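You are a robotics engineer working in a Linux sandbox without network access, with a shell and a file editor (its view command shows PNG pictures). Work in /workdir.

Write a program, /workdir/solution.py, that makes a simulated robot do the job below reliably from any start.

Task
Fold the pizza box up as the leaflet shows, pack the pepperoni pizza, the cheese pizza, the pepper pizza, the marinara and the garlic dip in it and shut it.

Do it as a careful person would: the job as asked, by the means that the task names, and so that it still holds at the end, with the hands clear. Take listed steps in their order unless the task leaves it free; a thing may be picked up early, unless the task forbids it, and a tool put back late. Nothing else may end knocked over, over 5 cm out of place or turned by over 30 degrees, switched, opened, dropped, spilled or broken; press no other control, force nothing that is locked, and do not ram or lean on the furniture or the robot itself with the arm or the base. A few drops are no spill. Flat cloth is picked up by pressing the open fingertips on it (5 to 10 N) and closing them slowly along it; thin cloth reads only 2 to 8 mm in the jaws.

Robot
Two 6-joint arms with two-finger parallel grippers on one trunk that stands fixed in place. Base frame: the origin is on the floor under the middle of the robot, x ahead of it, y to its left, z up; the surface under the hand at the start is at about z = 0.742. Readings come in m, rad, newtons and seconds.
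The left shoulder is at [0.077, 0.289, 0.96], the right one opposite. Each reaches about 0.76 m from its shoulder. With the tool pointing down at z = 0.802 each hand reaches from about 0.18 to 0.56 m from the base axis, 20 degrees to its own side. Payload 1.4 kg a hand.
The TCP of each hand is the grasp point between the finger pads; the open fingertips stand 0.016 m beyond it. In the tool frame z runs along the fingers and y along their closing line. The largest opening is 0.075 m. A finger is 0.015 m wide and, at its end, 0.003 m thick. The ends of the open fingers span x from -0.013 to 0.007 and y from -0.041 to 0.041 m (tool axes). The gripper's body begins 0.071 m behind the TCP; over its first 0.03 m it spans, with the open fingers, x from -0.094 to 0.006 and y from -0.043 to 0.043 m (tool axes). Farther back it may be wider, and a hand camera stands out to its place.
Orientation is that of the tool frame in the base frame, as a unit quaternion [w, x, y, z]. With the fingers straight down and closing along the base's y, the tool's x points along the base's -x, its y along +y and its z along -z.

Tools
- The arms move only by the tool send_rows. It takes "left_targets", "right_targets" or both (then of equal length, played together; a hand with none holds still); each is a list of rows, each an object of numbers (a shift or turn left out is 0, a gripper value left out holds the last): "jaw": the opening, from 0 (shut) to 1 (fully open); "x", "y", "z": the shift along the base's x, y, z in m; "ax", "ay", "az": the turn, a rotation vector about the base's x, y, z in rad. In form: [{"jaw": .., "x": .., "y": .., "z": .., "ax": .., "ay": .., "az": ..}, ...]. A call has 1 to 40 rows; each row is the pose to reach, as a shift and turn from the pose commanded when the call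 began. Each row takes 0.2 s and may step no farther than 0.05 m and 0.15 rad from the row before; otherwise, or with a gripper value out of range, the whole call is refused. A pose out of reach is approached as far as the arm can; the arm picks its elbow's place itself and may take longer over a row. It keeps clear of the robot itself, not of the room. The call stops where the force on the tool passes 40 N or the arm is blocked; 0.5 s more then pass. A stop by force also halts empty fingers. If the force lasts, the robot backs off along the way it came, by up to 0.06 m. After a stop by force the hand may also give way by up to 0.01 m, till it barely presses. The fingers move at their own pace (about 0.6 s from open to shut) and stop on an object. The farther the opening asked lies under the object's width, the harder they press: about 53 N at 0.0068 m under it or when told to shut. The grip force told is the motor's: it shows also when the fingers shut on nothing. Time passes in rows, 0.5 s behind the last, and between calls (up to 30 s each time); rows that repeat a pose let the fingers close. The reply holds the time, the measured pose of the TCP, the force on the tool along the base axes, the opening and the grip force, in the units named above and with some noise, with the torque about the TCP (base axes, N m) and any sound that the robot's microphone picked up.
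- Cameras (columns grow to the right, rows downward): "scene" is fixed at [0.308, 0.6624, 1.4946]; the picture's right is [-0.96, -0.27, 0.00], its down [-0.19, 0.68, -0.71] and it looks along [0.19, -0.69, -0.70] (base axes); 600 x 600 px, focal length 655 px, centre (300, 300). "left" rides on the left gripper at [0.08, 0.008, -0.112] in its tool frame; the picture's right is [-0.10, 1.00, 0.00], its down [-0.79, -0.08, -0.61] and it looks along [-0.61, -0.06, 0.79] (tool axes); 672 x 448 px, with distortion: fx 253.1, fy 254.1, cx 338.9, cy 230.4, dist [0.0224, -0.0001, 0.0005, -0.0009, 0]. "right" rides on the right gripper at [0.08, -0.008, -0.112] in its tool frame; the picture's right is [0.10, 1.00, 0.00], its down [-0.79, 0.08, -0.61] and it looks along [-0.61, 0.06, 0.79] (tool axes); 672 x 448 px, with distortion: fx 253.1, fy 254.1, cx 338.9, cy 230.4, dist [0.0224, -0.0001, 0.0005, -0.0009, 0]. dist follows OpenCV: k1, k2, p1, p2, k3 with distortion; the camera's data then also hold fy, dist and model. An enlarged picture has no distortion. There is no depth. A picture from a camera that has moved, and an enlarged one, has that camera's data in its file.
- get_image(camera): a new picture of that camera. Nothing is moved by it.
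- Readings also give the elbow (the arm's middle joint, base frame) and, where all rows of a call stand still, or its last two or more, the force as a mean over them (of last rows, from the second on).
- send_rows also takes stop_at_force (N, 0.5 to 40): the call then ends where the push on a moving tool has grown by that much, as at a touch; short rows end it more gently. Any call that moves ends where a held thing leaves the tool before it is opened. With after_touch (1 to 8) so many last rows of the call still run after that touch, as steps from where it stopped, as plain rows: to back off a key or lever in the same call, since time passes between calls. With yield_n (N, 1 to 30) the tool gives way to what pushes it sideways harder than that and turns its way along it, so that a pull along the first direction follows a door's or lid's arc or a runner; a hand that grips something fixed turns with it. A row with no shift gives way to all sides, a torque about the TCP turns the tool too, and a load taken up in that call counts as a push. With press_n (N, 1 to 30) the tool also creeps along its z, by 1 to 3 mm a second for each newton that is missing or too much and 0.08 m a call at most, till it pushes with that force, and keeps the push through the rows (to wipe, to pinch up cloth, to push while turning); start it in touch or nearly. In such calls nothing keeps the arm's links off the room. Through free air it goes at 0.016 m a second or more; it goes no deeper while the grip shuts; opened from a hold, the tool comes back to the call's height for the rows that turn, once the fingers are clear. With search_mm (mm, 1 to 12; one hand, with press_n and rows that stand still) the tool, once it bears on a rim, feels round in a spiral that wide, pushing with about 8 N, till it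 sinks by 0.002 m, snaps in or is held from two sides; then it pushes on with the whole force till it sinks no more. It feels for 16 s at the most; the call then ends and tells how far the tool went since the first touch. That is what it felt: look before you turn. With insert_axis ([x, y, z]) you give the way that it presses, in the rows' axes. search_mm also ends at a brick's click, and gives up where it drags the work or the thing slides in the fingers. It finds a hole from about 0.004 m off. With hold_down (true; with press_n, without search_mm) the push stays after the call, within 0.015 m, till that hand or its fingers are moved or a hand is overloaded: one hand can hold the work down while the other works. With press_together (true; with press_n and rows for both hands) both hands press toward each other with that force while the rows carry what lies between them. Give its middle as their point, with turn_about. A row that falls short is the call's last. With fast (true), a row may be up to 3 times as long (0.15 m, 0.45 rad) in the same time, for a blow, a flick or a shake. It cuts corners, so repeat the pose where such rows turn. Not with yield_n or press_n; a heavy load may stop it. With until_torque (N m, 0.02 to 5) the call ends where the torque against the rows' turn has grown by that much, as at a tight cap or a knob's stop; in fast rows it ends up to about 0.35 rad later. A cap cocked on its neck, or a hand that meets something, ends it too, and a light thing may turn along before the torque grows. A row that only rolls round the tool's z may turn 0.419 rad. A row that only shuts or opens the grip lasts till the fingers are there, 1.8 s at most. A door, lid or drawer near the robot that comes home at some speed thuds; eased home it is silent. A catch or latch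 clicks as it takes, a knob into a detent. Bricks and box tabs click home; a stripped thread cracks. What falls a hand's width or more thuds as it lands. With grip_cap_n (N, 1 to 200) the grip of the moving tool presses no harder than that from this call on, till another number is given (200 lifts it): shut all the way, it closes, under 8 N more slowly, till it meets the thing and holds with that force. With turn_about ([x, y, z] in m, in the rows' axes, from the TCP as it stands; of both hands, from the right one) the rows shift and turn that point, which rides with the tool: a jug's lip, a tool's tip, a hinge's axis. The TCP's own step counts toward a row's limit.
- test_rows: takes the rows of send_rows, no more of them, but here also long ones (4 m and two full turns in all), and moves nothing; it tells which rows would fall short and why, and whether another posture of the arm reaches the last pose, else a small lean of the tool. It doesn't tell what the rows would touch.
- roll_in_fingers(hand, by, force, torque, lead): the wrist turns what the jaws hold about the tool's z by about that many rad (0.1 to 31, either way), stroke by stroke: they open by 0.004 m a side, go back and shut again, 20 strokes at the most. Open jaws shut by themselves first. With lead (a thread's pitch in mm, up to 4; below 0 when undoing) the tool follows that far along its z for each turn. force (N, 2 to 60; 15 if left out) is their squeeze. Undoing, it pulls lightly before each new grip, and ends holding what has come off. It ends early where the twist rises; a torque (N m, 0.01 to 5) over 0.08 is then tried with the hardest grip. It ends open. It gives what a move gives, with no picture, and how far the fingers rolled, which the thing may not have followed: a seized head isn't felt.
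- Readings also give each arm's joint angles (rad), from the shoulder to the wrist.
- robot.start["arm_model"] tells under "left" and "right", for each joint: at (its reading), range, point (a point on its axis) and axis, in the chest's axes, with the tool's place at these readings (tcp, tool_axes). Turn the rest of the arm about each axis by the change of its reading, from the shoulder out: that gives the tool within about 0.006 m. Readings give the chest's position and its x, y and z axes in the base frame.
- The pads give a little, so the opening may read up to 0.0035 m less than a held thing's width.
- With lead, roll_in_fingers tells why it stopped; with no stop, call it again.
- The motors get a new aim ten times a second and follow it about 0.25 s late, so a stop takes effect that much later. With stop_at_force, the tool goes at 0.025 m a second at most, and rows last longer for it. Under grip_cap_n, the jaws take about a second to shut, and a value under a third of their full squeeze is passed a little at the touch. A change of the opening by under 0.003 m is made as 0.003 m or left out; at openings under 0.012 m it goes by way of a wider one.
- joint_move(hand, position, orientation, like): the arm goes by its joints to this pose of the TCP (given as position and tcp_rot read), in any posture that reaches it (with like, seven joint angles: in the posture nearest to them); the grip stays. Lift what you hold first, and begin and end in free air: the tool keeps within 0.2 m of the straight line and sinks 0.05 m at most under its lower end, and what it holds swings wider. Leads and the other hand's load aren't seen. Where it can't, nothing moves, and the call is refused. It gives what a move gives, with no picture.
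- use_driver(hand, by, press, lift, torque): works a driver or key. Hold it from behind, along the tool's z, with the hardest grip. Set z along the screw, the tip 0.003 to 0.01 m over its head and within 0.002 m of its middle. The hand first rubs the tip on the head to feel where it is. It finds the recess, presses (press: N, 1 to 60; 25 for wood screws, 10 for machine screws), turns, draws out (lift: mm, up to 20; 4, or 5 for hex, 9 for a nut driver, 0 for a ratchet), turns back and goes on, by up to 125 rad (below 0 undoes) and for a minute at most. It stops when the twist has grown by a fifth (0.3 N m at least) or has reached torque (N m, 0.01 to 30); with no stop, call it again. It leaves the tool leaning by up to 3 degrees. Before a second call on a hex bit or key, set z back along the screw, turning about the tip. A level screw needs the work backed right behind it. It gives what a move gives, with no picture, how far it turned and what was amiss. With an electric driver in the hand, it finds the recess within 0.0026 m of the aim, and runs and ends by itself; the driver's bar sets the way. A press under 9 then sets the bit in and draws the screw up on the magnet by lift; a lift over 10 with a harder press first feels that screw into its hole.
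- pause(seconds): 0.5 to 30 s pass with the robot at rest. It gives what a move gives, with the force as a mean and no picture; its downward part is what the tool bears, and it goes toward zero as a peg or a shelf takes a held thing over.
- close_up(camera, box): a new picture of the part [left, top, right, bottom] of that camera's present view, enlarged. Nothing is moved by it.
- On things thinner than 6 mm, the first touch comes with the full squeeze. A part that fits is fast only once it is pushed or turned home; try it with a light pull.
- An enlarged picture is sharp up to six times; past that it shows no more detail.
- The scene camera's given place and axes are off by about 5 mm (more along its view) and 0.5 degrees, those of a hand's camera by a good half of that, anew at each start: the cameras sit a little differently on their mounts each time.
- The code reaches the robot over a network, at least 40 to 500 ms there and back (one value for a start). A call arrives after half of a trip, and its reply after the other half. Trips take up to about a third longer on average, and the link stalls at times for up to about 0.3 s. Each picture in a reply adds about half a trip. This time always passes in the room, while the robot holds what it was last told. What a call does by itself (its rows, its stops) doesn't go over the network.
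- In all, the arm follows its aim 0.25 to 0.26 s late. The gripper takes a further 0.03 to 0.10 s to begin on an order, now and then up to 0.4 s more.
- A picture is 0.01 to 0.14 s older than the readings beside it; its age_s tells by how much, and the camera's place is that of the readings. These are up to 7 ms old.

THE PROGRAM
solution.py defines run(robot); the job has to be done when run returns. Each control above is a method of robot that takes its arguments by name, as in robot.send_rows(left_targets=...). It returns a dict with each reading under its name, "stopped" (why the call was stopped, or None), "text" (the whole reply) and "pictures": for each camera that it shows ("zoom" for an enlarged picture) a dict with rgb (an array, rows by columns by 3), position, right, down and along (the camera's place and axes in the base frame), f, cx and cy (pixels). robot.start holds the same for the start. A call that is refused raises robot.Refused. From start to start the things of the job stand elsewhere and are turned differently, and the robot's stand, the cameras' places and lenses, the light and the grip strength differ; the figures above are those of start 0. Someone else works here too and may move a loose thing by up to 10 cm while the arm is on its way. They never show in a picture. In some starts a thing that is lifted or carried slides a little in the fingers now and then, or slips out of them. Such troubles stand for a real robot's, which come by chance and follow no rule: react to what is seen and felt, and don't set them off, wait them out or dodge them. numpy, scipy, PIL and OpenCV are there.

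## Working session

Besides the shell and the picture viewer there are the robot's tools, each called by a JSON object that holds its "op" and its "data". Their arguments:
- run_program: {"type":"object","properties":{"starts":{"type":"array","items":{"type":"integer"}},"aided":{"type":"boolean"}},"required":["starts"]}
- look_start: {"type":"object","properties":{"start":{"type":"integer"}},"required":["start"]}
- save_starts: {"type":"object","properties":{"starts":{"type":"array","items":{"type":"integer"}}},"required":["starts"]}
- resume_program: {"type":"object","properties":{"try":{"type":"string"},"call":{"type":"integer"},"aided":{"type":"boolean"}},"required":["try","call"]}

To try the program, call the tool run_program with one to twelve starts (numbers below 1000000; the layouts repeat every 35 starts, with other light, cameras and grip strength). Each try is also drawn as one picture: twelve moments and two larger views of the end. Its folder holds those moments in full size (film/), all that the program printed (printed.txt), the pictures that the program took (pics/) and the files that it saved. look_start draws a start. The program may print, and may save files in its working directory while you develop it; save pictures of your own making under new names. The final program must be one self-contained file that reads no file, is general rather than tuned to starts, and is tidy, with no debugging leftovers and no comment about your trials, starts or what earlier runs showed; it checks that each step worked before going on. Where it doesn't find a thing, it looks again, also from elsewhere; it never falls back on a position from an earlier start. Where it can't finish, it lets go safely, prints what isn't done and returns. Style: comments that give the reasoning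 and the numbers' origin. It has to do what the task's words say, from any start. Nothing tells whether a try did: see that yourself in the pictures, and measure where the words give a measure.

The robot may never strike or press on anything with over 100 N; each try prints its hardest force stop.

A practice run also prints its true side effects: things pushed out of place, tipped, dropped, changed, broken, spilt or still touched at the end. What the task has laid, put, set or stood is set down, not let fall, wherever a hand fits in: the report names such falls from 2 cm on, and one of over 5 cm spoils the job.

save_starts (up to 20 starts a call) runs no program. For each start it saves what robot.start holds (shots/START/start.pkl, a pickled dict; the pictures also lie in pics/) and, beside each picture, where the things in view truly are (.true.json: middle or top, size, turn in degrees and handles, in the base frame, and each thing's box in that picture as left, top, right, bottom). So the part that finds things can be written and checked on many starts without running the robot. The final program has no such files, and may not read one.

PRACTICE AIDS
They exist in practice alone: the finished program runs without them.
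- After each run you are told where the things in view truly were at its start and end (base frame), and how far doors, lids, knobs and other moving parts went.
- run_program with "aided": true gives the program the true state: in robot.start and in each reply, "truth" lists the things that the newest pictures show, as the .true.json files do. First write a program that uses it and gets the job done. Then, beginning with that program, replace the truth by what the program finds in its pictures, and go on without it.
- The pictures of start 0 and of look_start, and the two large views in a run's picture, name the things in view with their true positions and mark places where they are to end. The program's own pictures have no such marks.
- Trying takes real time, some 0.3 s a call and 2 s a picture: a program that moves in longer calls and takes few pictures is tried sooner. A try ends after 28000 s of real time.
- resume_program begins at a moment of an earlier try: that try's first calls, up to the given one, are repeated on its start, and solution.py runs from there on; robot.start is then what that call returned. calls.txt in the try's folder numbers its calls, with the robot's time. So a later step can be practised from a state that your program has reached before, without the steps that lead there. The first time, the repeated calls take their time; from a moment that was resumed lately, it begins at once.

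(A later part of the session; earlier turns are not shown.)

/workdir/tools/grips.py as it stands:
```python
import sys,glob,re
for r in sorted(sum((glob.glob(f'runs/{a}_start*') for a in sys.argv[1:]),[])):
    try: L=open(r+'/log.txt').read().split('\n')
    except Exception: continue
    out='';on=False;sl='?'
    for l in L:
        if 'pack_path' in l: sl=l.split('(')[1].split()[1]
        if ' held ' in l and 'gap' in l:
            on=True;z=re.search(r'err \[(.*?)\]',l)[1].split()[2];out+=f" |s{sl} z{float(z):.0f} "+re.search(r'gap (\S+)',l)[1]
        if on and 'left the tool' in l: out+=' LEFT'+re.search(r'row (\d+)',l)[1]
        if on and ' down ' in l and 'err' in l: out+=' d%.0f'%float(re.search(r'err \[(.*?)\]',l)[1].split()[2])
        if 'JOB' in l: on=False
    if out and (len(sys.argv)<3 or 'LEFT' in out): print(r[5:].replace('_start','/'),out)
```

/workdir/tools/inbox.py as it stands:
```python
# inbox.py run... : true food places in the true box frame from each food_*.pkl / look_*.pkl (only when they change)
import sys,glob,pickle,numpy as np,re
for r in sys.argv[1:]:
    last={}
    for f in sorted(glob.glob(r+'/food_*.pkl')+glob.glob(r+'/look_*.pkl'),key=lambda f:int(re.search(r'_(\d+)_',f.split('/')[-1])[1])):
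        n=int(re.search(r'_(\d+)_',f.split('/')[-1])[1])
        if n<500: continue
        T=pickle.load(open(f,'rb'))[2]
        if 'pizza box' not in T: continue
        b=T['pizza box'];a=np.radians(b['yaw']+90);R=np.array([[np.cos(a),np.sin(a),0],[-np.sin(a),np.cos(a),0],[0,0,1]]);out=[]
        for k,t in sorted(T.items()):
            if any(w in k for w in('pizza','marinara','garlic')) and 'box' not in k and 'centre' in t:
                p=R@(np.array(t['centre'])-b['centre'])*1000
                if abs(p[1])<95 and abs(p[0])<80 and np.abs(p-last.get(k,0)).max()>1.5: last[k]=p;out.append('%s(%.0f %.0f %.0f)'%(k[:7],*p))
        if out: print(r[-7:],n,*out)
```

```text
truly, at the end (base frame, m): pizza box middle [0.357, -0.107, 0.746], turned -70.0 degrees; pizza box inside top [0.358, -0.106, 0.747], turned -70.0 degrees; pepper pizza middle [0.403, -0.152, 0.757], turned 19.0 degrees; marinara middle [0.335, -0.159, 0.758], turned 23.0 degrees; garlic dip middle [0.307, -0.083, 0.758], turned 22.0 degrees; folded orange t-shirt middle [0.439, -0.359, 0.775], turned -86.0 degrees; orange t-shirt middle [0.442, 0.41, 0.771], its own corners (two of the hem, then the upper outer ends) [[0.466, 0.356, 0.75], [0.419, 0.381, 0.746], [0.475, 0.421, 0.745], [0.296, 0.405, 0.751]], the middle of its top edge [0.402, 0.449, 0.746], 20% lying open; folded orange t-shirt middle [0.437, -0.366, 0.755], turned -89.0 degrees; pizza box right side middle [0.387, -0.193, 0.77], turned to 89.5 degrees (shut 90.0, open 0.0); pizza box right lid wing middle [0.39, -0.186, 0.774], turned to 93.8 degrees (shut 90.0, open 0.0); pizza box wall top middle [0.287, -0.132, 0.795], turned to 85.6 degrees (shut 90.0, open 0.0); pizza box front wall middle [0.284, -0.133, 0.77], turned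 to 89.4 degrees (shut 90.0, open 0.0); pizza box inner wall middle [0.291, -0.13, 0.771], turned to 93.6 degrees (shut 90.0, open 0.0); pizza box lid flap middle [0.295, -0.129, 0.771], turned to 85.7 degrees (shut 90.0, open 0.0); pizza box lid middle [0.363, -0.105, 0.793], turned to 94.0 degrees (shut 90.0, open 0.0); pizza box back wall middle [0.43, -0.081, 0.77], turned to 87.5 degrees (shut 90.0, open 0.0)
truly, parts that move: pizza box front wall turns from 90 (shut) to 0 (open) degrees: -0 at the start, -1.8 to 90.7 on the way, 89.4 at the end; pizza box wall top turns from 90 (shut) to 0 (open) degrees: -0 at the start, -0.1 to 87.6 on the way, 85.6 at the end; pizza box left side turns from 90 (shut) to 0 (open) degrees: 0 at the start, 0 to 152.6 on the way, 89.5 at the end; pizza box left front ear turns from 90 (shut) to 0 (open) degrees: -0 at the start, -46.3 to 137.3 on the way, 89.6 at the end; pizza box inner wall turns from 90 (shut) to 0 (open) degrees: -0 at the start, -0 to 155 on the way, 93.6 at the end; pizza box back wall turns from 90 (shut) to 0 (open) degrees: -0 at the start, -1.2 to 90.5 on the way, 87.5 at the end; pizza box right side turns from 90 (shut) to 0 (open) degrees: 0 at the start, 0 to 149.5 on the way, 89.5 at the end; pizza box right front ear turns from 90 (shut) to 0 (open) degrees: -0 at the start, -33.5 to 139.9 on the way, 89.6 at the end

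start 77: the program ran to its end; ended at 3537 s after 923 calls; force stops 0; side effects: none; picture: runs/093_start77/film.png
truly, at the start (base frame, m): pizza box middle [0.356, -0.136, 0.732], turned -105.0 degrees; pepperoni pizza middle [0.659, 0.075, 0.748], turned -93.0 degrees; pizza box inside top [0.358, -0.137, 0.733], turned -105.0 degrees; cheese pizza middle [0.586, 0.08, 0.748], turned -91.0 degrees; pepper pizza middle [0.512, 0.086, 0.748], turned -94.0 degrees; marinara middle [0.443, 0.131, 0.749], turned -94.0 degrees; garlic dip middle [0.437, 0.051, 0.749], turned -94.0 degrees; pizza box back wall middle [0.454, -0.163, 0.732], turned to -0.0 degrees (shut 90.0, open 0.0); pizza box right side middle [0.325, -0.248, 0.732], turned to 0.0 degrees (shut 90.0, open 0.0); pizza box front wall middle [0.259, -0.109, 0.732], turned to -0.0 degrees (shut 90.0, open 0.0); pizza box left side middle [0.387, -0.024, 0.732], turned to 0.0 degrees (shut 90.0, open 0.0); pizza box wall top middle [0.232, -0.102, 0.732], turned to -0.0 degrees (shut 90.0, open 0.0); pizza box right back ear middle [0.423, -0.275, 0.732], turned to 0.0 degrees (shut 90.0, open 0.0); pizza box right front ear middle [0.227, -0.221, 0.732], turned to -0.0 degrees (shut 90.0, open 0.0); pizza box left back ear middle [0.484, -0.051, 0.732], turned to 0.0 degrees (shut 90.0, open 0.0); pizza box inner wall middle [0.206, -0.095, 0.732], turned to -0.0 degrees (shut 90.0, open 0.0)
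truly, at the end (base frame, m): pizza box middle [0.313, -0.117, 0.732], turned -88.0 degrees; pizza box inside top [0.315, -0.117, 0.733], turned -88.0 degrees; marinara middle [0.275, -0.155, 0.752], turned -7.0 degrees; garlic dip middle [0.274, -0.076, 0.744], turned -4.0 degrees; folded orange t-shirt middle [0.379, -0.428, 0.761], turned -94.0 degrees; folded orange t-shirt middle [0.376, -0.435, 0.74], turned -96.0 degrees; orange t-shirt middle [0.473, 0.335, 0.757], its own corners (two of the hem, then the upper outer ends) [[0.491, 0.278, 0.736], [0.447, 0.308, 0.732], [0.507, 0.341, 0.731], [0.327, 0.346, 0.737]], the middle of its top edge [0.438, 0.378, 0.732], 20% lying open; pizza box right side middle [0.317, -0.208, 0.756], turned to 90.0 degrees (shut 90.0, open 0.0); pizza box right lid wing middle [0.322, -0.202, 0.759], turned to 94.0 degrees (shut 90.0, open 0.0); pizza box right front ear middle [0.242, -0.182, 0.756], turned to 89.6 degrees (shut 90.0, open 0.0); pizza box lid middle [0.32, -0.117, 0.777], turned to 95.0 degrees (shut 90.0, open 0.0); pizza box wall top middle [0.24, -0.12, 0.781], turned to 84.1 degrees (shut 90.0, open 0.0); pizza box inner wall middle [0.243, -0.12, 0.757], turned to 95.7 degrees (shut 90.0, open 0.0); pizza box lid flap middle [0.248, -0.12, 0.754], turned to 83.9 degrees (shut 90.0, open 0.0); pizza box front wall middle [0.236, -0.12, 0.756], turned to 89.5 degrees (shut 90.0, open 0.0); pizza box back wall middle [0.391, -0.114, 0.756], turned to 87.6 degrees (shut 90.0, open 0.0)
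truly, parts that move: pizza box back wall turns from 90 (shut) to 0 (open) degrees: -0 at the start, -1.3 to 90.5 on the way, 87.6 at the end; pizza box right side turns from 90 (shut) to 0 (open) degrees: 0 at the start, 0 to 145.6 on the way, 90 at the end; pizza box front wall turns from 90 (shut) to 0 (open) degrees: -0 at the start, -3 to 90.7 on the way, 89.5 at the end; pizza box left side turns from 90 (shut) to 0 (open) degrees: 0 at the start, 0 to 153.3 on the way, 89.9 at the end; pizza box wall top turns from 90 (shut) to 0 (open) degrees: -0 at the start, -0.4 to 88.2 on the way, 84.1 at the end; pizza box right back ear turns from 90 (shut) to 0 (open) degrees: 0 at the start, -22.1 to 153.8 on the way, 90.1 at the end; pizza box right front ear turns from 90 (shut) to 0 (open) degrees: -0 at the start, -21.7 to 139.9 on the way, 89.6 at the end; pizza box left back ear turns from 90 (shut) to 0 (open) degrees: 0 at the start, -49.1 to 146.5 on the way, 89.4 at the end

start 113: the program ran to its end; ended at 4379 s after 1178 calls; force stops 0; side effects: none; picture: runs/093_start113/film.png
truly, at the start (base frame, m): pizza box middle [0.366, -0.204, 0.733], turned -100.0 degrees; pepperoni pizza middle [0.534, 0.052, 0.748], turned -91.0 degrees; pizza box inside top [0.368, -0.204, 0.734], turned -100.0 degrees; cheese pizza middle [0.46, 0.054, 0.748], turned -89.0 degrees; pepper pizza middle [0.386, 0.056, 0.748], turned -92.0 degrees; marinara middle [0.315, 0.098, 0.75], turned -91.0 degrees; garlic dip middle [0.313, 0.018, 0.75], turned -91.0 degrees; pizza box front wall middle [0.267, -0.187, 0.733], turned to -0.0 degrees (shut 90.0, open 0.0); pizza box wall top middle [0.239, -0.182, 0.733], turned to -0.0 degrees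 (shut 90.0, open 0.0); pizza box right side middle [0.347, -0.318, 0.733], turned to 0.0 degrees (shut 90.0, open 0.0); pizza box left side middle [0.386, -0.089, 0.733], turned to 0.0 degrees (shut 90.0, open 0.0); pizza box inner wall middle [0.212, -0.178, 0.733], turned to 0.0 degrees (shut 90.0, open 0.0); pizza box back wall middle [0.466, -0.221, 0.733], turned to -0.0 degrees (shut 90.0, open 0.0); pizza box right front ear middle [0.246, -0.301, 0.733], turned to -0.0 degrees (shut 90.0, open 0.0); pizza box left front ear middle [0.285, -0.072, 0.733], turned to -0.0 degrees (shut 90.0, open 0.0); wooden serving board middle [0.419, 0.055, 0.735], turned -91.0 degrees
truly, at the end (base frame, m): pizza box middle [0.35, -0.202, 0.733], turned -68.0 degrees; pizza box inside top [0.351, -0.202, 0.734], turned -68.0 degrees; cheese pizza middle [0.38, -0.193, 0.743], turned -158.0 degrees; garlic dip middle [0.301, -0.179, 0.745], turned -19.0 degrees; orange t-shirt middle [0.338, 0.302, 0.758], its own corners (two of the hem, then the upper outer ends) [[0.361, 0.247, 0.737], [0.315, 0.273, 0.733], [0.372, 0.312, 0.732], [0.192, 0.301, 0.738]], the middle of its top edge [0.3, 0.342, 0.733], 20% lying open; folded orange t-shirt middle [0.305, -0.472, 0.762], turned -92.0 degrees; pizza box right side middle [0.384, -0.287, 0.757], turned to 89.9 degrees (shut 90.0, open 0.0); pizza box right lid wing middle [0.386, -0.281, 0.761], turned to 92.9 degrees (shut 90.0, open 0.0); pizza box wall top middle [0.281, -0.23, 0.782], turned to 86.4 degrees (shut 90.0, open 0.0); folded orange t-shirt middle [0.304, -0.481, 0.741], turned -94.0 degrees; pizza box inner wall middle [0.285, -0.228, 0.758], turned to 93.2 degrees (shut 90.0, open 0.0); pizza box lid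 flap middle [0.289, -0.227, 0.758], turned to 85.5 degrees (shut 90.0, open 0.0); pizza box front wall middle [0.278, -0.231, 0.757], turned to 89.4 degrees (shut 90.0, open 0.0); pizza box lid middle [0.356, -0.2, 0.78], turned to 93.8 degrees (shut 90.0, open 0.0); pizza box right back ear middle [0.442, -0.235, 0.757], turned to 89.4 degrees (shut 90.0, open 0.0); pizza box back wall middle [0.422, -0.174, 0.757], turned to 87.5 degrees (shut 90.0, open 0.0)
truly, parts that move: pizza box front wall turns from 90 (shut) to 0 (open) degrees: -0 at the start, -1.8 to 90.7 on the way, 89.4 at the end; pizza box wall top turns from 90 (shut) to 0 (open) degrees: -0 at the start, -0.3 to 90.6 on the way, 86.4 at the end; pizza box right side turns from 90 (shut) to 0 (open) degrees: 0 at the start, 0 to 150.9 on the way, 89.9 at the end; pizza box left side turns from 90 (shut) to 0 (open) degrees: 0 at the start, 0 to 155.4 on the way, 89.1 at the end; pizza box inner wall turns from 90 (shut) to 0 (open) degrees: 0 at the start, 0 to 154.9 on the way, 93.2 at the end; pizza box back wall turns from 90 (shut) to 0 (open) degrees: -0 at the start, -1.2 to 90.5 on the way, 87.5 at the end; pizza box right front ear turns from 90 (shut) to 0 (open) degrees: -0 at the start, -39.7 to 140 on the way, 89.6 at the end; pizza box left front ear turns from 90 (shut) to 0 (open) degrees: -0 at the start, -55.8 to 136.6 on the way, 89.6 at the end
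Trouble when trying to pack the pepperoni pizza: the pepperoni pizza isn't in the left hand

start 114: the program ran to its end; ended at 2671 s after 780 calls; force stops 0; side effects: none; picture: runs/093_start114/film.png
truly, at the start (base frame, m): pizza box middle [0.425, -0.095, 0.75], turned -97.0 degrees; pepperoni pizza middle [0.621, 0.171, 0.766], turned -84.0 degrees; pizza box inside top [0.426, -0.095, 0.751], turned -97.0 degrees; cheese pizza middle [0.547, 0.163, 0.766], turned -82.0 degrees; pepper pizza middle [0.474, 0.156, 0.766], turned -85.0 degrees; marinara middle [0.398, 0.189, 0.767], turned -84.0 degrees; garlic dip middle [0.406, 0.109, 0.767], turned -84.0 degrees; pizza box inner wall middle [0.269, -0.077, 0.75], turned to 0.0 degrees (shut 90.0, open 0.0); pizza box wall top middle [0.296, -0.08, 0.75], turned to -0.0 degrees (shut 90.0, open 0.0); pizza box front wall middle [0.324, -0.083, 0.75], turned to -0.0 degrees (shut 90.0, open 0.0); orange t-shirt middle [0.386, 0.393, 0.775], its own corners (two of the hem, then the upper outer ends) [[0.414, 0.34, 0.754], [0.365, 0.362, 0.75], [0.418, 0.406, 0.75], [0.241, 0.377, 0.756]], the middle of its top edge [0.344, 0.429, 0.75], 20% lying open; wooden serving board middle [0.507, 0.159, 0.752], turned -84.0 degrees; pizza box left front ear middle [0.336, 0.032, 0.75], turned to -0.0 degrees (shut 90.0, open 0.0); pizza box right front ear middle [0.309, -0.199, 0.75], turned to -0.0 degrees (shut 90.0, open 0.0); pizza box left side middle [0.438, 0.02, 0.75], turned to 0.0 degrees (shut 90.0, open 0.0); pizza box right side middle [0.411, -0.211, 0.75], turned to 0.0 degrees (shut 90.0, open 0.0)
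truly, at the end (base frame, m): pizza box middle [0.344, -0.083, 0.75], turned -80.0 degrees; pepperoni pizza middle [0.363, -0.03, 0.761], turned 10.0 degrees; pizza box inside top [0.345, -0.083, 0.751], turned -80.0 degrees; cheese pizza middle [0.372, -0.084, 0.761], turned -170.0 degrees; pepper pizza middle [0.381, -0.135, 0.761], turned 10.0 degrees; garlic dip middle [0.301, -0.051, 0.762], turned 15.0 degrees; orange t-shirt middle [0.386, 0.393, 0.775], its own corners (two of the hem, then the upper outer ends) [[0.414, 0.34, 0.754], [0.365, 0.362, 0.75], [0.418, 0.406, 0.75], [0.241, 0.377, 0.756]], the middle of its top edge [0.344, 0.429, 0.75], 20% lying open; folded orange t-shirt middle [0.435, -0.374, 0.78], turned -83.0 degrees; folded orange t-shirt middle [0.433, -0.382, 0.759], turned -86.0 degrees; pizza box right side middle [0.36, -0.174, 0.775], turned to 89.6 degrees (shut 90.0, open 0.0); pizza box right lid wing middle [0.363, -0.167, 0.779], turned to 93.3 degrees (shut 90.0, open 0.0); pizza box right front ear middle [0.282, -0.157, 0.775], turned to 89.6 degrees (shut 90.0, open 0.0); pizza box right back ear middle [0.427, -0.134, 0.775], turned to 90.7 degrees (shut 90.0, open 0.0); crayons middle [0.583, 0.403, 0.758], turned -78.0 degrees; pizza box wall top middle [0.271, -0.096, 0.799], turned to 86.3 degrees (shut 90.0, open 0.0); pizza box lid flap middle [0.279, -0.095, 0.776], turned to 86.6 degrees (shut 90.0, open 0.0)
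truly, parts that move: pizza box inner wall turns from 90 (shut) to 0 (open) degrees: 0 at the start, 0 to 154.9 on the way, 92.8 at the end; pizza box wall top turns from 90 (shut) to 0 (open) degrees: -0 at the start, -0.4 to 88.5 on the way, 86.3 at the end; pizza box front wall turns from 90 (shut) to 0 (open) degrees: -0 at the start, -3.2 to 90.7 on the way, 89.4 at the end; pizza box left front ear turns from 90 (shut) to 0 (open) degrees: -0 at the start, -51.2 to 140.2 on the way, 89.6 at the end; pizza box right front ear turns from 90 (shut) to 0 (open) degrees: -0 at the start, -17.1 to 140.1 on the way, 89.6 at the end; pizza box left side turns from 90 (shut) to 0 (open) degrees: 0 at the start, 0 to 154 on the way, 89.4 at the end; pizza box right side turns from 90 (shut) to 0 (open) degrees: 0 at the start, 0 to 143.8 on the way, 89.6 at the end; pizza box right back ear turns from 90 (shut) to 0 (open) degrees: 0 at the start, -17.5 to 154.3 on the way, 90.7 at the end

start 116: the program ran to its end; ended at 2798 s after 825 calls; force stops 0; side effects: none; picture: runs/093_start116/film.png
truly, at the start (base frame, m): pizza box middle [0.408, -0.095, 0.75], turned -96.0 degrees; pepperoni pizza middle [0.57, 0.159, 0.766], turned -91.0 degrees; pizza box inside top [0.409, -0.095, 0.752], turned -96.0 degrees; cheese pizza middle [0.496, 0.161, 0.766], turned -89.0 degrees; pepper pizza middle [0.422, 0.163, 0.766], turned -92.0 degrees; marinara middle [0.351, 0.205, 0.767], turned -92.0 degrees; garlic dip middle [0.349, 0.126, 0.767], turned -92.0 degrees; pizza box wall top middle [0.279, -0.08, 0.75], turned to -0.0 degrees (shut 90.0, open 0.0); pizza box inner wall middle [0.252, -0.077, 0.75], turned to 0.0 degrees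 (shut 90.0, open 0.0); pizza box front wall middle [0.307, -0.083, 0.75], turned to -0.0 degrees (shut 90.0, open 0.0); pizza box left front ear middle [0.319, 0.032, 0.75], turned to -0.0 degrees (shut 90.0, open 0.0); wooden serving board middle [0.455, 0.163, 0.753], turned -92.0 degrees; pizza box right front ear middle [0.293, -0.199, 0.75], turned to -0.0 degrees (shut 90.0, open 0.0); pizza box left side middle [0.421, 0.021, 0.75], turned to 0.0 degrees (shut 90.0, open 0.0); pizza box right side middle [0.395, -0.21, 0.75], turned to 0.0 degrees (shut 90.0, open 0.0); orange t-shirt middle [0.371, 0.416, 0.775], its own corners (two of the hem, then the upper outer ends) [[0.393, 0.36, 0.755], [0.347, 0.387, 0.751], [0.405, 0.425, 0.75], [0.225, 0.417, 0.756]], the middle of its top edge [0.333, 0.456, 0.751], 20% lying open
truly, at the end (base frame, m): pizza box middle [0.35, -0.084, 0.75], turned -89.0 degrees; pizza box inside top [0.351, -0.084, 0.752], turned -89.0 degrees; pepper pizza middle [0.379, -0.141, 0.761], turned 0.0 degrees; marinara middle [0.314, -0.127, 0.762], turned 0.0 degrees; garlic dip middle [0.311, -0.045, 0.762], turned -1.0 degrees; folded orange t-shirt middle [0.326, -0.364, 0.78], turned -95.0 degrees; orange t-shirt middle [0.371, 0.416, 0.775], its own corners (two of the hem, then the upper outer ends) [[0.393, 0.36, 0.755], [0.347, 0.387, 0.751], [0.405, 0.425, 0.75], [0.225, 0.417, 0.756]], the middle of its top edge [0.333, 0.456, 0.751], 20% lying open; folded orange t-shirt middle [0.328, -0.367, 0.759], turned -95.0 degrees; pizza box right side middle [0.352, -0.176, 0.775], turned to 89.7 degrees (shut 90.0, open 0.0); pizza box right lid wing middle [0.356, -0.172, 0.778], turned to 87.9 degrees (shut 90.0, open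 0.0); pizza box right front ear middle [0.278, -0.148, 0.775], turned to 89.6 degrees (shut 90.0, open 0.0); prize tray middle [0.552, -0.35, 0.764], turned -92.0 degrees; pizza box right back ear middle [0.424, -0.147, 0.775], turned to 89.4 degrees (shut 90.0, open 0.0); crayons middle [0.568, 0.403, 0.759], turned -85.0 degrees; wooden serving board middle [0.455, 0.163, 0.753], turned -92.0 degrees; yo-yo middle [0.576, 0.298, 0.765], turned -91.0 degrees
truly, parts that move: pizza box wall top turns from 90 (shut) to 0 (open) degrees: -0 at the start, -0.4 to 87.8 on the way, 85.5 at the end; pizza box inner wall turns from 90 (shut) to 0 (open) degrees: 0 at the start, 0 to 154.9 on the way, 93.7 at the end; pizza box front wall turns from 90 (shut) to 0 (open) degrees: -0 at the start, -3.5 to 90.7 on the way, 89.4 at the end; pizza box left front ear turns from 90 (shut) to 0 (open) degrees: -0 at the start, -54.6 to 140.1 on the way, 89.6 at the end; pizza box right front ear turns from 90 (shut) to 0 (open) degrees: -0 at the start, -25.3 to 140 on the way, 89.6 at the end; pizza box left side turns from 90 (shut) to 0 (open) degrees: 0 at the start, 0 to 155 on the way, 89.6 at the end; pizza box right side turns from 90 (shut) to 0 (open) degrees: 0 at the start, 0 to 146.9 on the way, 89.7 at the end; pizza box right back ear turns from 90 (shut) to 0 (open) degrees: 0 at the start, -25.7 to 154.1 on the way, 89.4 at the end

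start 118: the program ran to its end; ended at 3002 s after 869 calls; force stops 0; side effects: none; picture: runs/093_start118/film.png
truly, at the start (base frame, m): pizza box middle [0.344, -0.1, 0.732], turned -100.0 degrees; pepperoni pizza middle [0.632, 0.144, 0.748], turned -91.0 degrees; pizza box inside top [0.345, -0.1, 0.734], turned -100.0 degrees; cheese pizza middle [0.558, 0.146, 0.748], turned -89.0 degrees; pepper pizza middle [0.484, 0.148, 0.748], turned -92.0 degrees; marinara middle [0.413, 0.19, 0.749], turned -91.0 degrees; garlic dip middle [0.411, 0.11, 0.749], turned -91.0 degrees; pizza box front wall middle [0.244, -0.082, 0.732], turned to -0.0 degrees (shut 90.0, open 0.0); pizza box wall top middle [0.217, -0.077, 0.732], turned to -0.0 degrees (shut 90.0, open 0.0); pizza box inner wall middle [0.19, -0.072, 0.732], turned to -0.0 degrees (shut 90.0, open 0.0); pizza box left front ear middle [0.264, 0.033, 0.732], turned to -0.0 degrees (shut 90.0, open 0.0); pizza box right front ear middle [0.222, -0.196, 0.732], turned to -0.0 degrees (shut 90.0, open 0.0); pizza box left side middle [0.364, 0.015, 0.732], turned to 0.0 degrees (shut 90.0, open 0.0); pizza box right side middle [0.323, -0.214, 0.732], turned to 0.0 degrees (shut 90.0, open 0.0); pizza box back wall middle [0.443, -0.118, 0.732], turned to -0.0 degrees (shut 90.0, open 0.0); pizza box left back ear middle [0.463, -0.003, 0.732], turned to 0.0 degrees (shut 90.0, open 0.0)
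truly, at the end (base frame, m): pizza box middle [0.356, -0.099, 0.732], turned -90.0 degrees; pizza box inside top [0.357, -0.099, 0.734], turned -90.0 degrees; pepper pizza middle [0.384, -0.154, 0.743], turned -1.0 degrees; marinara middle [0.319, -0.141, 0.744], turned 0.0 degrees; garlic dip middle [0.319, -0.061, 0.744], turned -2.0 degrees; folded orange t-shirt middle [0.379, -0.375, 0.762], turned -91.0 degrees; folded orange t-shirt middle [0.378, -0.383, 0.741], turned -93.0 degrees; orange t-shirt middle [0.426, 0.394, 0.757], its own corners (two of the hem, then the upper outer ends) [[0.448, 0.338, 0.737], [0.402, 0.365, 0.733], [0.46, 0.403, 0.732], [0.28, 0.396, 0.738]], the middle of its top edge [0.389, 0.435, 0.733], 20% lying open; pizza box right side middle [0.356, -0.191, 0.757], turned to 89.7 degrees (shut 90.0, open 0.0); pizza box right lid wing middle [0.36, -0.185, 0.761], turned to 92.2 degrees (shut 90.0, open 0.0); pizza box right front ear middle [0.282, -0.162, 0.757], turned to 89.6 degrees (shut 90.0, open 0.0); pizza box right back ear middle [0.429, -0.163, 0.757], turned to 89.4 degrees (shut 90.0, open 0.0); pizza box lid middle [0.363, -0.099, 0.78], turned to 93.8 degrees (shut 90.0, open 0.0); pizza box wall top middle [0.282, -0.099, 0.782], turned to 87.2 degrees (shut 90.0, open 0.0); prize tray middle [0.6, -0.372, 0.746], turned -91.0 degrees; pizza box lid flap middle [0.29, -0.099, 0.758], turned to 86.0 degrees (shut 90.0, open 0.0)
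truly, parts that move: pizza box front wall turns from 90 (shut) to 0 (open) degrees: -0 at the start, -0.6 to 90.7 on the way, 89.4 at the end; pizza box wall top turns from 90 (shut) to 0 (open) degrees: -0 at the start, -0.3 to 89.2 on the way, 87.2 at the end; pizza box inner wall turns from 90 (shut) to 0 (open) degrees: -0 at the start, -0 to 154.9 on the way, 92 at the end; pizza box left front ear turns from 90 (shut) to 0 (open) degrees: -0 at the start, -52.6 to 139.9 on the way, 89.6 at the end; pizza box right front ear turns from 90 (shut) to 0 (open) degrees: -0 at the start, -19 to 139.4 on the way, 89.6 at the end; pizza box left side turns from 90 (shut) to 0 (open) degrees: 0 at the start, 0 to 154.4 on the way, 89.6 at the end; pizza box right side turns from 90 (shut) to 0 (open) degrees: 0 at the start, 0 to 144.5 on the way, 89.7 at the end; pizza box back wall turns from 90 (shut) to 0 (open) degrees: -0 at the start, -1.4 to 90.5 on the way, 87.5 at the end

start 122: the program ran to its end; ended at 2803 s after 812 calls; force stops 0; side effects: none; picture: runs/093_start122/film.png
truly, at the start (base frame, m): pizza box middle [0.345, -0.076, 0.747], turned -86.0 degrees; pepperoni pizza middle [0.644, 0.163, 0.763], turned -89.0 degrees; pizza box inside top [0.347, -0.076, 0.749], turned -86.0 degrees; cheese pizza middle [0.57, 0.162, 0.763], turned -87.0 degrees; pepper pizza middle [0.496, 0.161, 0.763], turned -90.0 degrees; marinara middle [0.423, 0.2, 0.764], turned -89.0 degrees; garlic dip middle [0.424, 0.12, 0.764], turned -89.0 degrees; pizza box front wall middle [0.244, -0.084, 0.747], turned to -0.0 degrees (shut 90.0, open 0.0); pizza box wall top middle [0.216, -0.086, 0.747], turned to -0.0 degrees (shut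 90.0, open 0.0); pizza box inner wall middle [0.189, -0.088, 0.747], turned to -0.0 degrees (shut 90.0, open 0.0); pizza box left front ear middle [0.235, 0.032, 0.747], turned to -0.0 degrees (shut 90.0, open 0.0); pizza box left side middle [0.337, 0.04, 0.747], turned to 0.0 degrees (shut 90.0, open 0.0); pizza box right front ear middle [0.252, -0.199, 0.747], turned to -0.0 degrees (shut 90.0, open 0.0); pizza box right side middle [0.354, -0.192, 0.747], turned to 0.0 degrees (shut 90.0, open 0.0); pizza box left back ear middle [0.437, 0.047, 0.747], turned to 0.0 degrees (shut 90.0, open 0.0); pizza box back wall middle [0.446, -0.069, 0.747], turned to -0.0 degrees (shut 90.0, open 0.0)
truly, at the end (base frame, m): pizza box middle [0.34, -0.076, 0.747], turned -75.0 degrees; pizza box inside top [0.341, -0.076, 0.749], turned -75.0 degrees; pepper pizza middle [0.382, -0.128, 0.758], turned 17.0 degrees; marinara middle [0.31, -0.126, 0.759], turned 12.0 degrees; garlic dip middle [0.292, -0.046, 0.759], turned 12.0 degrees; folded orange t-shirt middle [0.41, -0.363, 0.777], turned -88.0 degrees; folded orange t-shirt middle [0.408, -0.371, 0.756], turned -91.0 degrees; orange t-shirt middle [0.429, 0.405, 0.772], its own corners (two of the hem, then the upper outer ends) [[0.453, 0.35, 0.751], [0.406, 0.376, 0.747], [0.463, 0.415, 0.747], [0.283, 0.403, 0.753]], the middle of its top edge [0.391, 0.445, 0.747], 20% lying open; pizza box right side middle [0.363, -0.165, 0.772], turned to 89.4 degrees (shut 90.0, open 0.0); pizza box right lid wing middle [0.366, -0.158, 0.776], turned to 93.0 degrees (shut 90.0, open 0.0); pizza box right front ear middle [0.285, -0.155, 0.772], turned to 89.6 degrees (shut 90.0, open 0.0); pizza box wall top middle [0.269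, -0.095, 0.796], turned to 85.1 degrees (shut 90.0, open 0.0); pizza box front wall middle [0.266, -0.096, 0.772], turned to 89.4 degrees (shut 90.0, open 0.0); pizza box inner wall middle [0.272, -0.094, 0.773], turned to 94.1 degrees (shut 90.0, open 0.0); pizza box lid flap middle [0.277, -0.093, 0.773], turned to 86.0 degrees (shut 90.0, open 0.0); pizza box lid middle [0.347, -0.074, 0.794], turned to 93.8 degrees (shut 90.0, open 0.0)
truly, parts that move: pizza box front wall turns from 90 (shut) to 0 (open) degrees: -0 at the start, -1.3 to 90.7 on the way, 89.4 at the end; pizza box wall top turns from 90 (shut) to 0 (open) degrees: -0 at the start, -0.1 to 87.2 on the way, 85.1 at the end; pizza box inner wall turns from 90 (shut) to 0 (open) degrees: -0 at the start, -0 to 154.9 on the way, 94.1 at the end; pizza box left front ear turns from 90 (shut) to 0 (open) degrees: -0 at the start, -49.7 to 136.8 on the way, 89.6 at the end; pizza box left side turns from 90 (shut) to 0 (open) degrees: 0 at the start, 0 to 153.6 on the way, 89.5 at the end; pizza box right front ear turns from 90 (shut) to 0 (open) degrees: -0 at the start, -39.9 to 139.8 on the way, 89.6 at the end; pizza box right side turns from 90 (shut) to 0 (open) degrees: 0 at the start, 0 to 151 on the way, 89.4 at the end; pizza box left back ear turns from 90 (shut) to 0 (open) degrees: 0 at the start, -50.2 to 151.5 on the way, 89.5 at the end
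Trouble when trying to pack the pepper pizza: the pepper pizza isn't in the left hand
```

```bash
cd /workdir; tools/sm 093 | cut -c1-220; python3 tools/inbox.py runs/093_* | cut -c1-220; python3 tools/grips.py 093 | cut -c1-220
```

```text
105: T | 1 93 | 90 | 82 | 56 85 | 75 92 | 45 88 | 0 0 0 1 | 88 | 93 | 66 | 41 | 7 | 7 | 9 | 7 | 8 | 180 
106: | 91 | 90 | 83 | 56 85 | 75 92 | 45 84 | 1 | 90 | 93 | 67 | 42 | 4 | 6 | 6 | 5 | 6 | 180 
107: | 89 | 88 | 84 | 68 85 | 62 86 | 55 88 | 1 | 89 | 93 | 69 | 43 | 9 | 7 | 5 | 5 | 6 | 180 
108: | 91 | 90 | 83 | 55 85 | 75 91 | 91 | 1 | 90 | 92 | 69 | 42 | 8 | 5 | 8 | 6 | 4 | 179 
109: | 90 T | 2 88 | 83 | 67 85 | 63 88 | 55 88 | 1 | 89 | 93 | 65 | 41 | 5 | 7 | 6 | 3 | 6 | 180 
110: | 91 | 88 | 83 | 56 84 | 64 87 | 90 | 1 | 89 | 93 | 68 | 41 | 5 | 8 | 10 | 6 | 8 | 180 
113: | 92 | 89 | 83 | 57 86 | 74 87 | 44 88 | 0 0 0 1 | 90 | 93 | 66 | 42 | 5 | -0 T | -inf 5 | -0 | 6 | 175 180 
114: | 91 | 85 | 37 85 | 47 85 | 85 92 | 86 | 1 | 92 | 93 | 67 | 42 | 9 | 7 | 8 | 5 | 5 | 179 
116: | 92 | 87 | 37 85 | 46 85 | 85 92 | 86 | 1 | 91 | 87 | 66 | 41 | 8 | 5 | 4 | 7 | 4 | 179 
118: | 92 | 85 | 37 84 | 47 85 | 85 92 | 86 93 | 1 | 89 | 92 | 68 | 42 | 5 | 6 | 5 | 7 | 6 | 180 
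122: | 91 | 89 | 83 | 55 84 | 75 92 | 91 | 1 | 89 | 93 | 70 | 40 T | -inf 8 | 2 | 6 | 6 | 6 | 179 
77: | 91 | 86 | 46 85 | 47 85 | 85 91 | 44 88 | 1 | 88 | 94 | 65 | 41 | 5 | 6 | 5 | 5 | 6 | 175 180 
tart105 851 pepper (13 -41 75)
tart105 857 pepper (28 -51 11)
tart105 880 cheese (13 4 75)
tart105 890 cheese (28 -10 11) pepper (28 -60 11)
tart105 909 peppero(13 50 77)
tart105 916 peppero(26 48 11)
tart105 932 marinar(-36 -41 76)
tart105 942 marinar(-35 -36 12)
tart105 954 garlic (-30 39 77)
tart105 961 garlic (-34 38 12) peppero(31 49 11)
tart105 971 cheese (27 -8 11) marinar(-38 -35 12) pepper (27 -58 11)
tart105 1000 garlic (-37 38 12) peppero(28 49 11)
tart106 615 pepper (14 -39 73)
tart106 625 pepper (30 -48 11)
tart106 639 cheese (14 1 69)
tart106 648 cheese (29 -8 11) pepper (29 -58 11)
tart106 661 peppero(11 48 73)
tart106 668 peppero(28 47 11)
tart106 681 marinar(-34 -40 77)
tart106 687 marinar(-38 -42 12)
tart106 699 garlic (-34 39 74)
tart106 706 garlic (-35 39 12) peppero(30 48 11)
tart106 718 peppero(29 50 11)
tart106 752 garlic (-36 38 12)
tart107 667 pepper (11 -42 75)
tart107 673 pepper (25 -52 11)
tart107 699 cheese (14 3 75)
tart107 708 cheese (28 -9 11) pepper (26 -60 11)
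tart107 733 peppero(9 54 74)
tart107 744 peppero(29 49 11)
tart107 757 marinar(-37 -40 76)
tart107 763 marinar(-38 -42 12)
tart107 776 garlic (-33 38 74)
tart107 783 garlic (-36 40 12) pepper (28 -59 11)
tart107 793 cheese (26 -7 11) garlic (-38 41 12) marinar(-41 -39 12) pepper (24 -58 11)
tart108 618 pepper (11 -41 75)
tart108 625 pepper (26 -51 11)
tart108 637 cheese (12 8 76)
tart108 645 cheese (30 -8 11) pepper (28 -59 11)
tart108 665 peppero(12 52 74)
tart108 672 peppero(27 48 11)
tart108 693 marinar(-33 -39 80)
tart108 700 marinar(-37 -39 12)
tart108 712 garlic (-34 41 76)
tart108 718 garlic (-36 41 12) peppero(29 49 11)
tart108 729 garlic (-36 43 12)
tart108 757 peppero(28 49 11)
tart109 624 pepper (12 -42 73)
tart109 631 pepper (29 -51 11)
tart109 645 cheese (13 3 74)
tart109 654 cheese (27 -9 11) pepper (29 -58 11)
tart109 679 peppero(11 50 73)
tart109 689 peppero(28 50 11)
tart109 718 marinar(-33 -36 79)
tart109 727 marinar(-40 -37 12)
tart109 740 garlic (-32 38 77)
tart109 748 garlic (-37 41 12)
tart109 758 marinar(-42 -36 12)
tart109 788 pepper (27 -57 11)
tart110 612 pepper (14 -42 75)
tart110 621 pepper (30 -53 11)
tart110 636 cheese (14 2 77)
tart110 646 cheese (27 -9 11) pepper (30 -57 11)
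tart110 666 peppero(10 50 77)
tart110 673 peppero(25 48 11)
tart110 691 marinar(-35 -39 78)
tart110 702 marinar(-36 -42 12)
tart110 714 garlic (-32 39 77)
tart110 721 garlic (-34 39 12) peppero(31 47 11)
tart110 763 garlic (-37 39 12) pepper (28 -58 11) peppero(28 48 11)
tart110 804 garlic (-39 40 12) marinar(-38 -41 12)
tart113 870 pepper (14 -40 72)
tart113 877 pepper (31 -53 10)
tart113 895 cheese (12 5 68)
tart113 903 cheese (35 -3 12)
tart113 950 peppero(9 53 73)
tart113 956 peppero(31 50 10)
tart113 974 marinar(-35 -41 76)
tart113 983 marinar(-42 -41 12)
tart113 996 garlic (-34 37 73)
tart113 1004 garlic (-36 40 12)
tart113 1014 cheese (33 -2 10) marinar(-43 -41 12)
tart113 1049 pepper (28 -53 10) peppero(29 50 10)
tart113 1166 cheese (31 -3 10)
tart113 1176 marinar(-37 -41 12)
tart114 608 pepper (12 -40 75)
tart114 615 pepper (25 -54 11)
tart114 627 cheese (14 3 74)
tart114 634 cheese (28 -7 11) pepper (25 -58 11)
tart114 655 peppero(11 50 74)
tart114 661 peppero(28 48 11)
tart114 681 marinar(-31 -37 78)
tart114 688 marinar(-38 -41 12) pepper (28 -58 11)
tart114 700 garlic (-33 39 75)
tart114 706 garlic (-36 39 12)
tart114 718 cheese (27 -5 11) peppero(28 50 11)
tart116 646 pepper (15 -39 75)
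tart116 653 pepper (27 -53 11)
tart116 670 cheese (12 6 74)
tart116 679 cheese (31 -8 11) pepper (29 -58 11)
tart116 698 peppero(9 52 71)
tart116 709 peppero(30 47 11)
tart116 723 marinar(-33 -39 80)
tart116 733 marinar(-35 -43 12)
tart116 745 garlic (-34 39 75)
tart116 751 garlic (-37 40 12)
tart116 761 marinar(-37 -42 12)
tart116 788 peppero(29 47 11)
tart116 823 garlic (-38 40 12)
tart118 681 pepper (12 -40 72)
tart118 688 pepper (29 -52 11)
tart118 706 cheese (13 10 81)
tart118 717 cheese (28 -6 11) pepper (29 -55 11)
tart118 743 peppero(14 50 74)
tart118 750 peppero(30 48 11)
tart118 762 marinar(-34 -39 76)
tart118 769 marinar(-34 -41 12) pepper (31 -54 11)
tart118 785 garlic (-33 37 75)
tart118 792 garlic (-35 39 12)
tart118 831 garlic (-37 39 12) marinar(-37 -41 12) pepper (28 -54 11) peppero(28 48 11)
tart122 623 pepper (12 -19 74)
tart122 625 pepper (10 -40 74)
tart122 632 pepper (27 -50 11)
tart122 653 cheese (14 6 76)
tart122 664 cheese (32 -7 11) pepper (28 -57 11)
tart122 687 peppero(11 51 74)
tart122 695 peppero(30 48 11)
tart122 710 marinar(-44 -35 78)
tart122 718 marinar(-35 -41 12)
tart122 730 garlic (-40 37 76)
tart122 736 garlic (-36 40 12)
tart122 772 cheese (28 -8 11) garlic (-39 41 12) marinar(-41 -41 12) pepper (28 -60 11) peppero(28 46 11)
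start77 649 pepper (15 -42 72)
start77 659 pepper (30 -53 11)
start77 679 cheese (11 4 75)
start77 686 cheese (30 -7 11) pepper (31 -58 11)
start77 710 peppero(10 51 71)
start77 721 peppero(29 46 11)
start77 733 marinar(-37 -40 76)
start77 740 marinar(-37 -42 12)
start77 752 garlic (-35 40 75)
start77 759 garlic (-36 39 12)
start77 770 cheese (26 -6 11) garlic (-38 43 12) marinar(-44 -36 12) pepper (22 -54 11)
start77 799 pepper (24 -54 11) peppero(29 48 11)
start77 911 marinar(-42 -37 12)
start77 921 marinar(-39 -37 20)
093/105  |s15 z-4 38.4/2.3 d1 |s35 z-3 37.4/4.4 d8 |s25 z-3 39.3/1.7 d0 |s15 z-3 43.7/6.7 d3 |s15 z-2 44.1/6.3 d2
093/106  |s25 z-3 36.5/4.3 d4 |s35 z3 36.7/3.2 d11 |s35 z-1 36.0/4.6 d4 |s15 z-2 43.9/7.7 d0 |s15 z0 43.9/7.7 d5
093/107  |s15 z-3 37.0/4.4 d1 |s35 z0 38.0/2.7 d6 |s25 z-4 37.6/2.9 d0 |s15 z-1 44.2/7.3 d1 |s8 z-3 44.2/6.4 d2
093/108  |s25 z-1 38.4/2.0 d2 |s15 z-3 38.4/1.8 d3 |s15 z-2 38.4/2.4 d3 |s15 z-2 43.8/4.9 d-0 |s15 z-2 44.2/6.7 d3
093/109  |s25 z-2 37.0/4.2 d3 |s35 z0 36.7/4.6 d6 |s25 z-2 39.4/1.9 d3 |s15 z10 44.0/4.3 d1 |s8 z-2 44.0/6.8 d3
093/110  |s25 z-3 38.2/2.9 d4 |s35 z7 38.6/2.2 d10 |s15 z-5 39.5/1.5 d1 |s15 z-1 44.1/6.7 d2 |s15 z-1 44.3/5.0 d3
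093/113  |s15 z-1 37.6/4.1 d3 |s15 z-1 38.8/2.4 d7 |s35 z2 35.6/17.4 |s35 z6 0.0/0.0 |s25 z0 37.6/2.3 d4 |s8 z6 44.0/6.3 LEFT15 d0 |s8 z-3 44.0/5.9 d3
093/114  |s15 z-2 38.7/2.6 d2 |s8 z-3 38.5/3.0 d2 |s15 z-1 39.5/1.7 d4 |s15 z-1 44.0/4.4 d1 |s15 z-0 44.0/7.2 d4
093/116  |s15 z0 37.1/4.4 d4 |s15 z-1 37.1/5.1 d5 |s25 z-4 38.8/2.4 d9 |s8 z-2 43.7/7.1 LEFT13 d1 |s8 z-1 44.4/2.9 d3
093/118  |s15 z1 40.3/2.6 d5 |s15 z1 38.4/2.4 d6 |s15 z-2 38.8/2.1 d3 |s15 z1 44.1/6.4 d4 |s8 z-3 44.1/6.9 d2
093/122  |s25 z-2 41.4/1.9 |s25 z2 0.0/25.1 |s25 z-1 38.4/1.9 d2 |s35 z-2 42.0/1.5 d7 |s25 z2 38.4/2.6 d6 |s8 z-2 43.7/6.8 d0 |s8 z-1 44.2/3.8 d3
093/77  |s25 z-2 36.8/3.9 d7 |s25 z-2 38.8/2.6 d2 |s25 z-4 38.8/2.6 d3 |s8 z0 44.0/3.1 LEFT15 d0 |s8 z-2 44.4/2.5 LEFT15 d0
```

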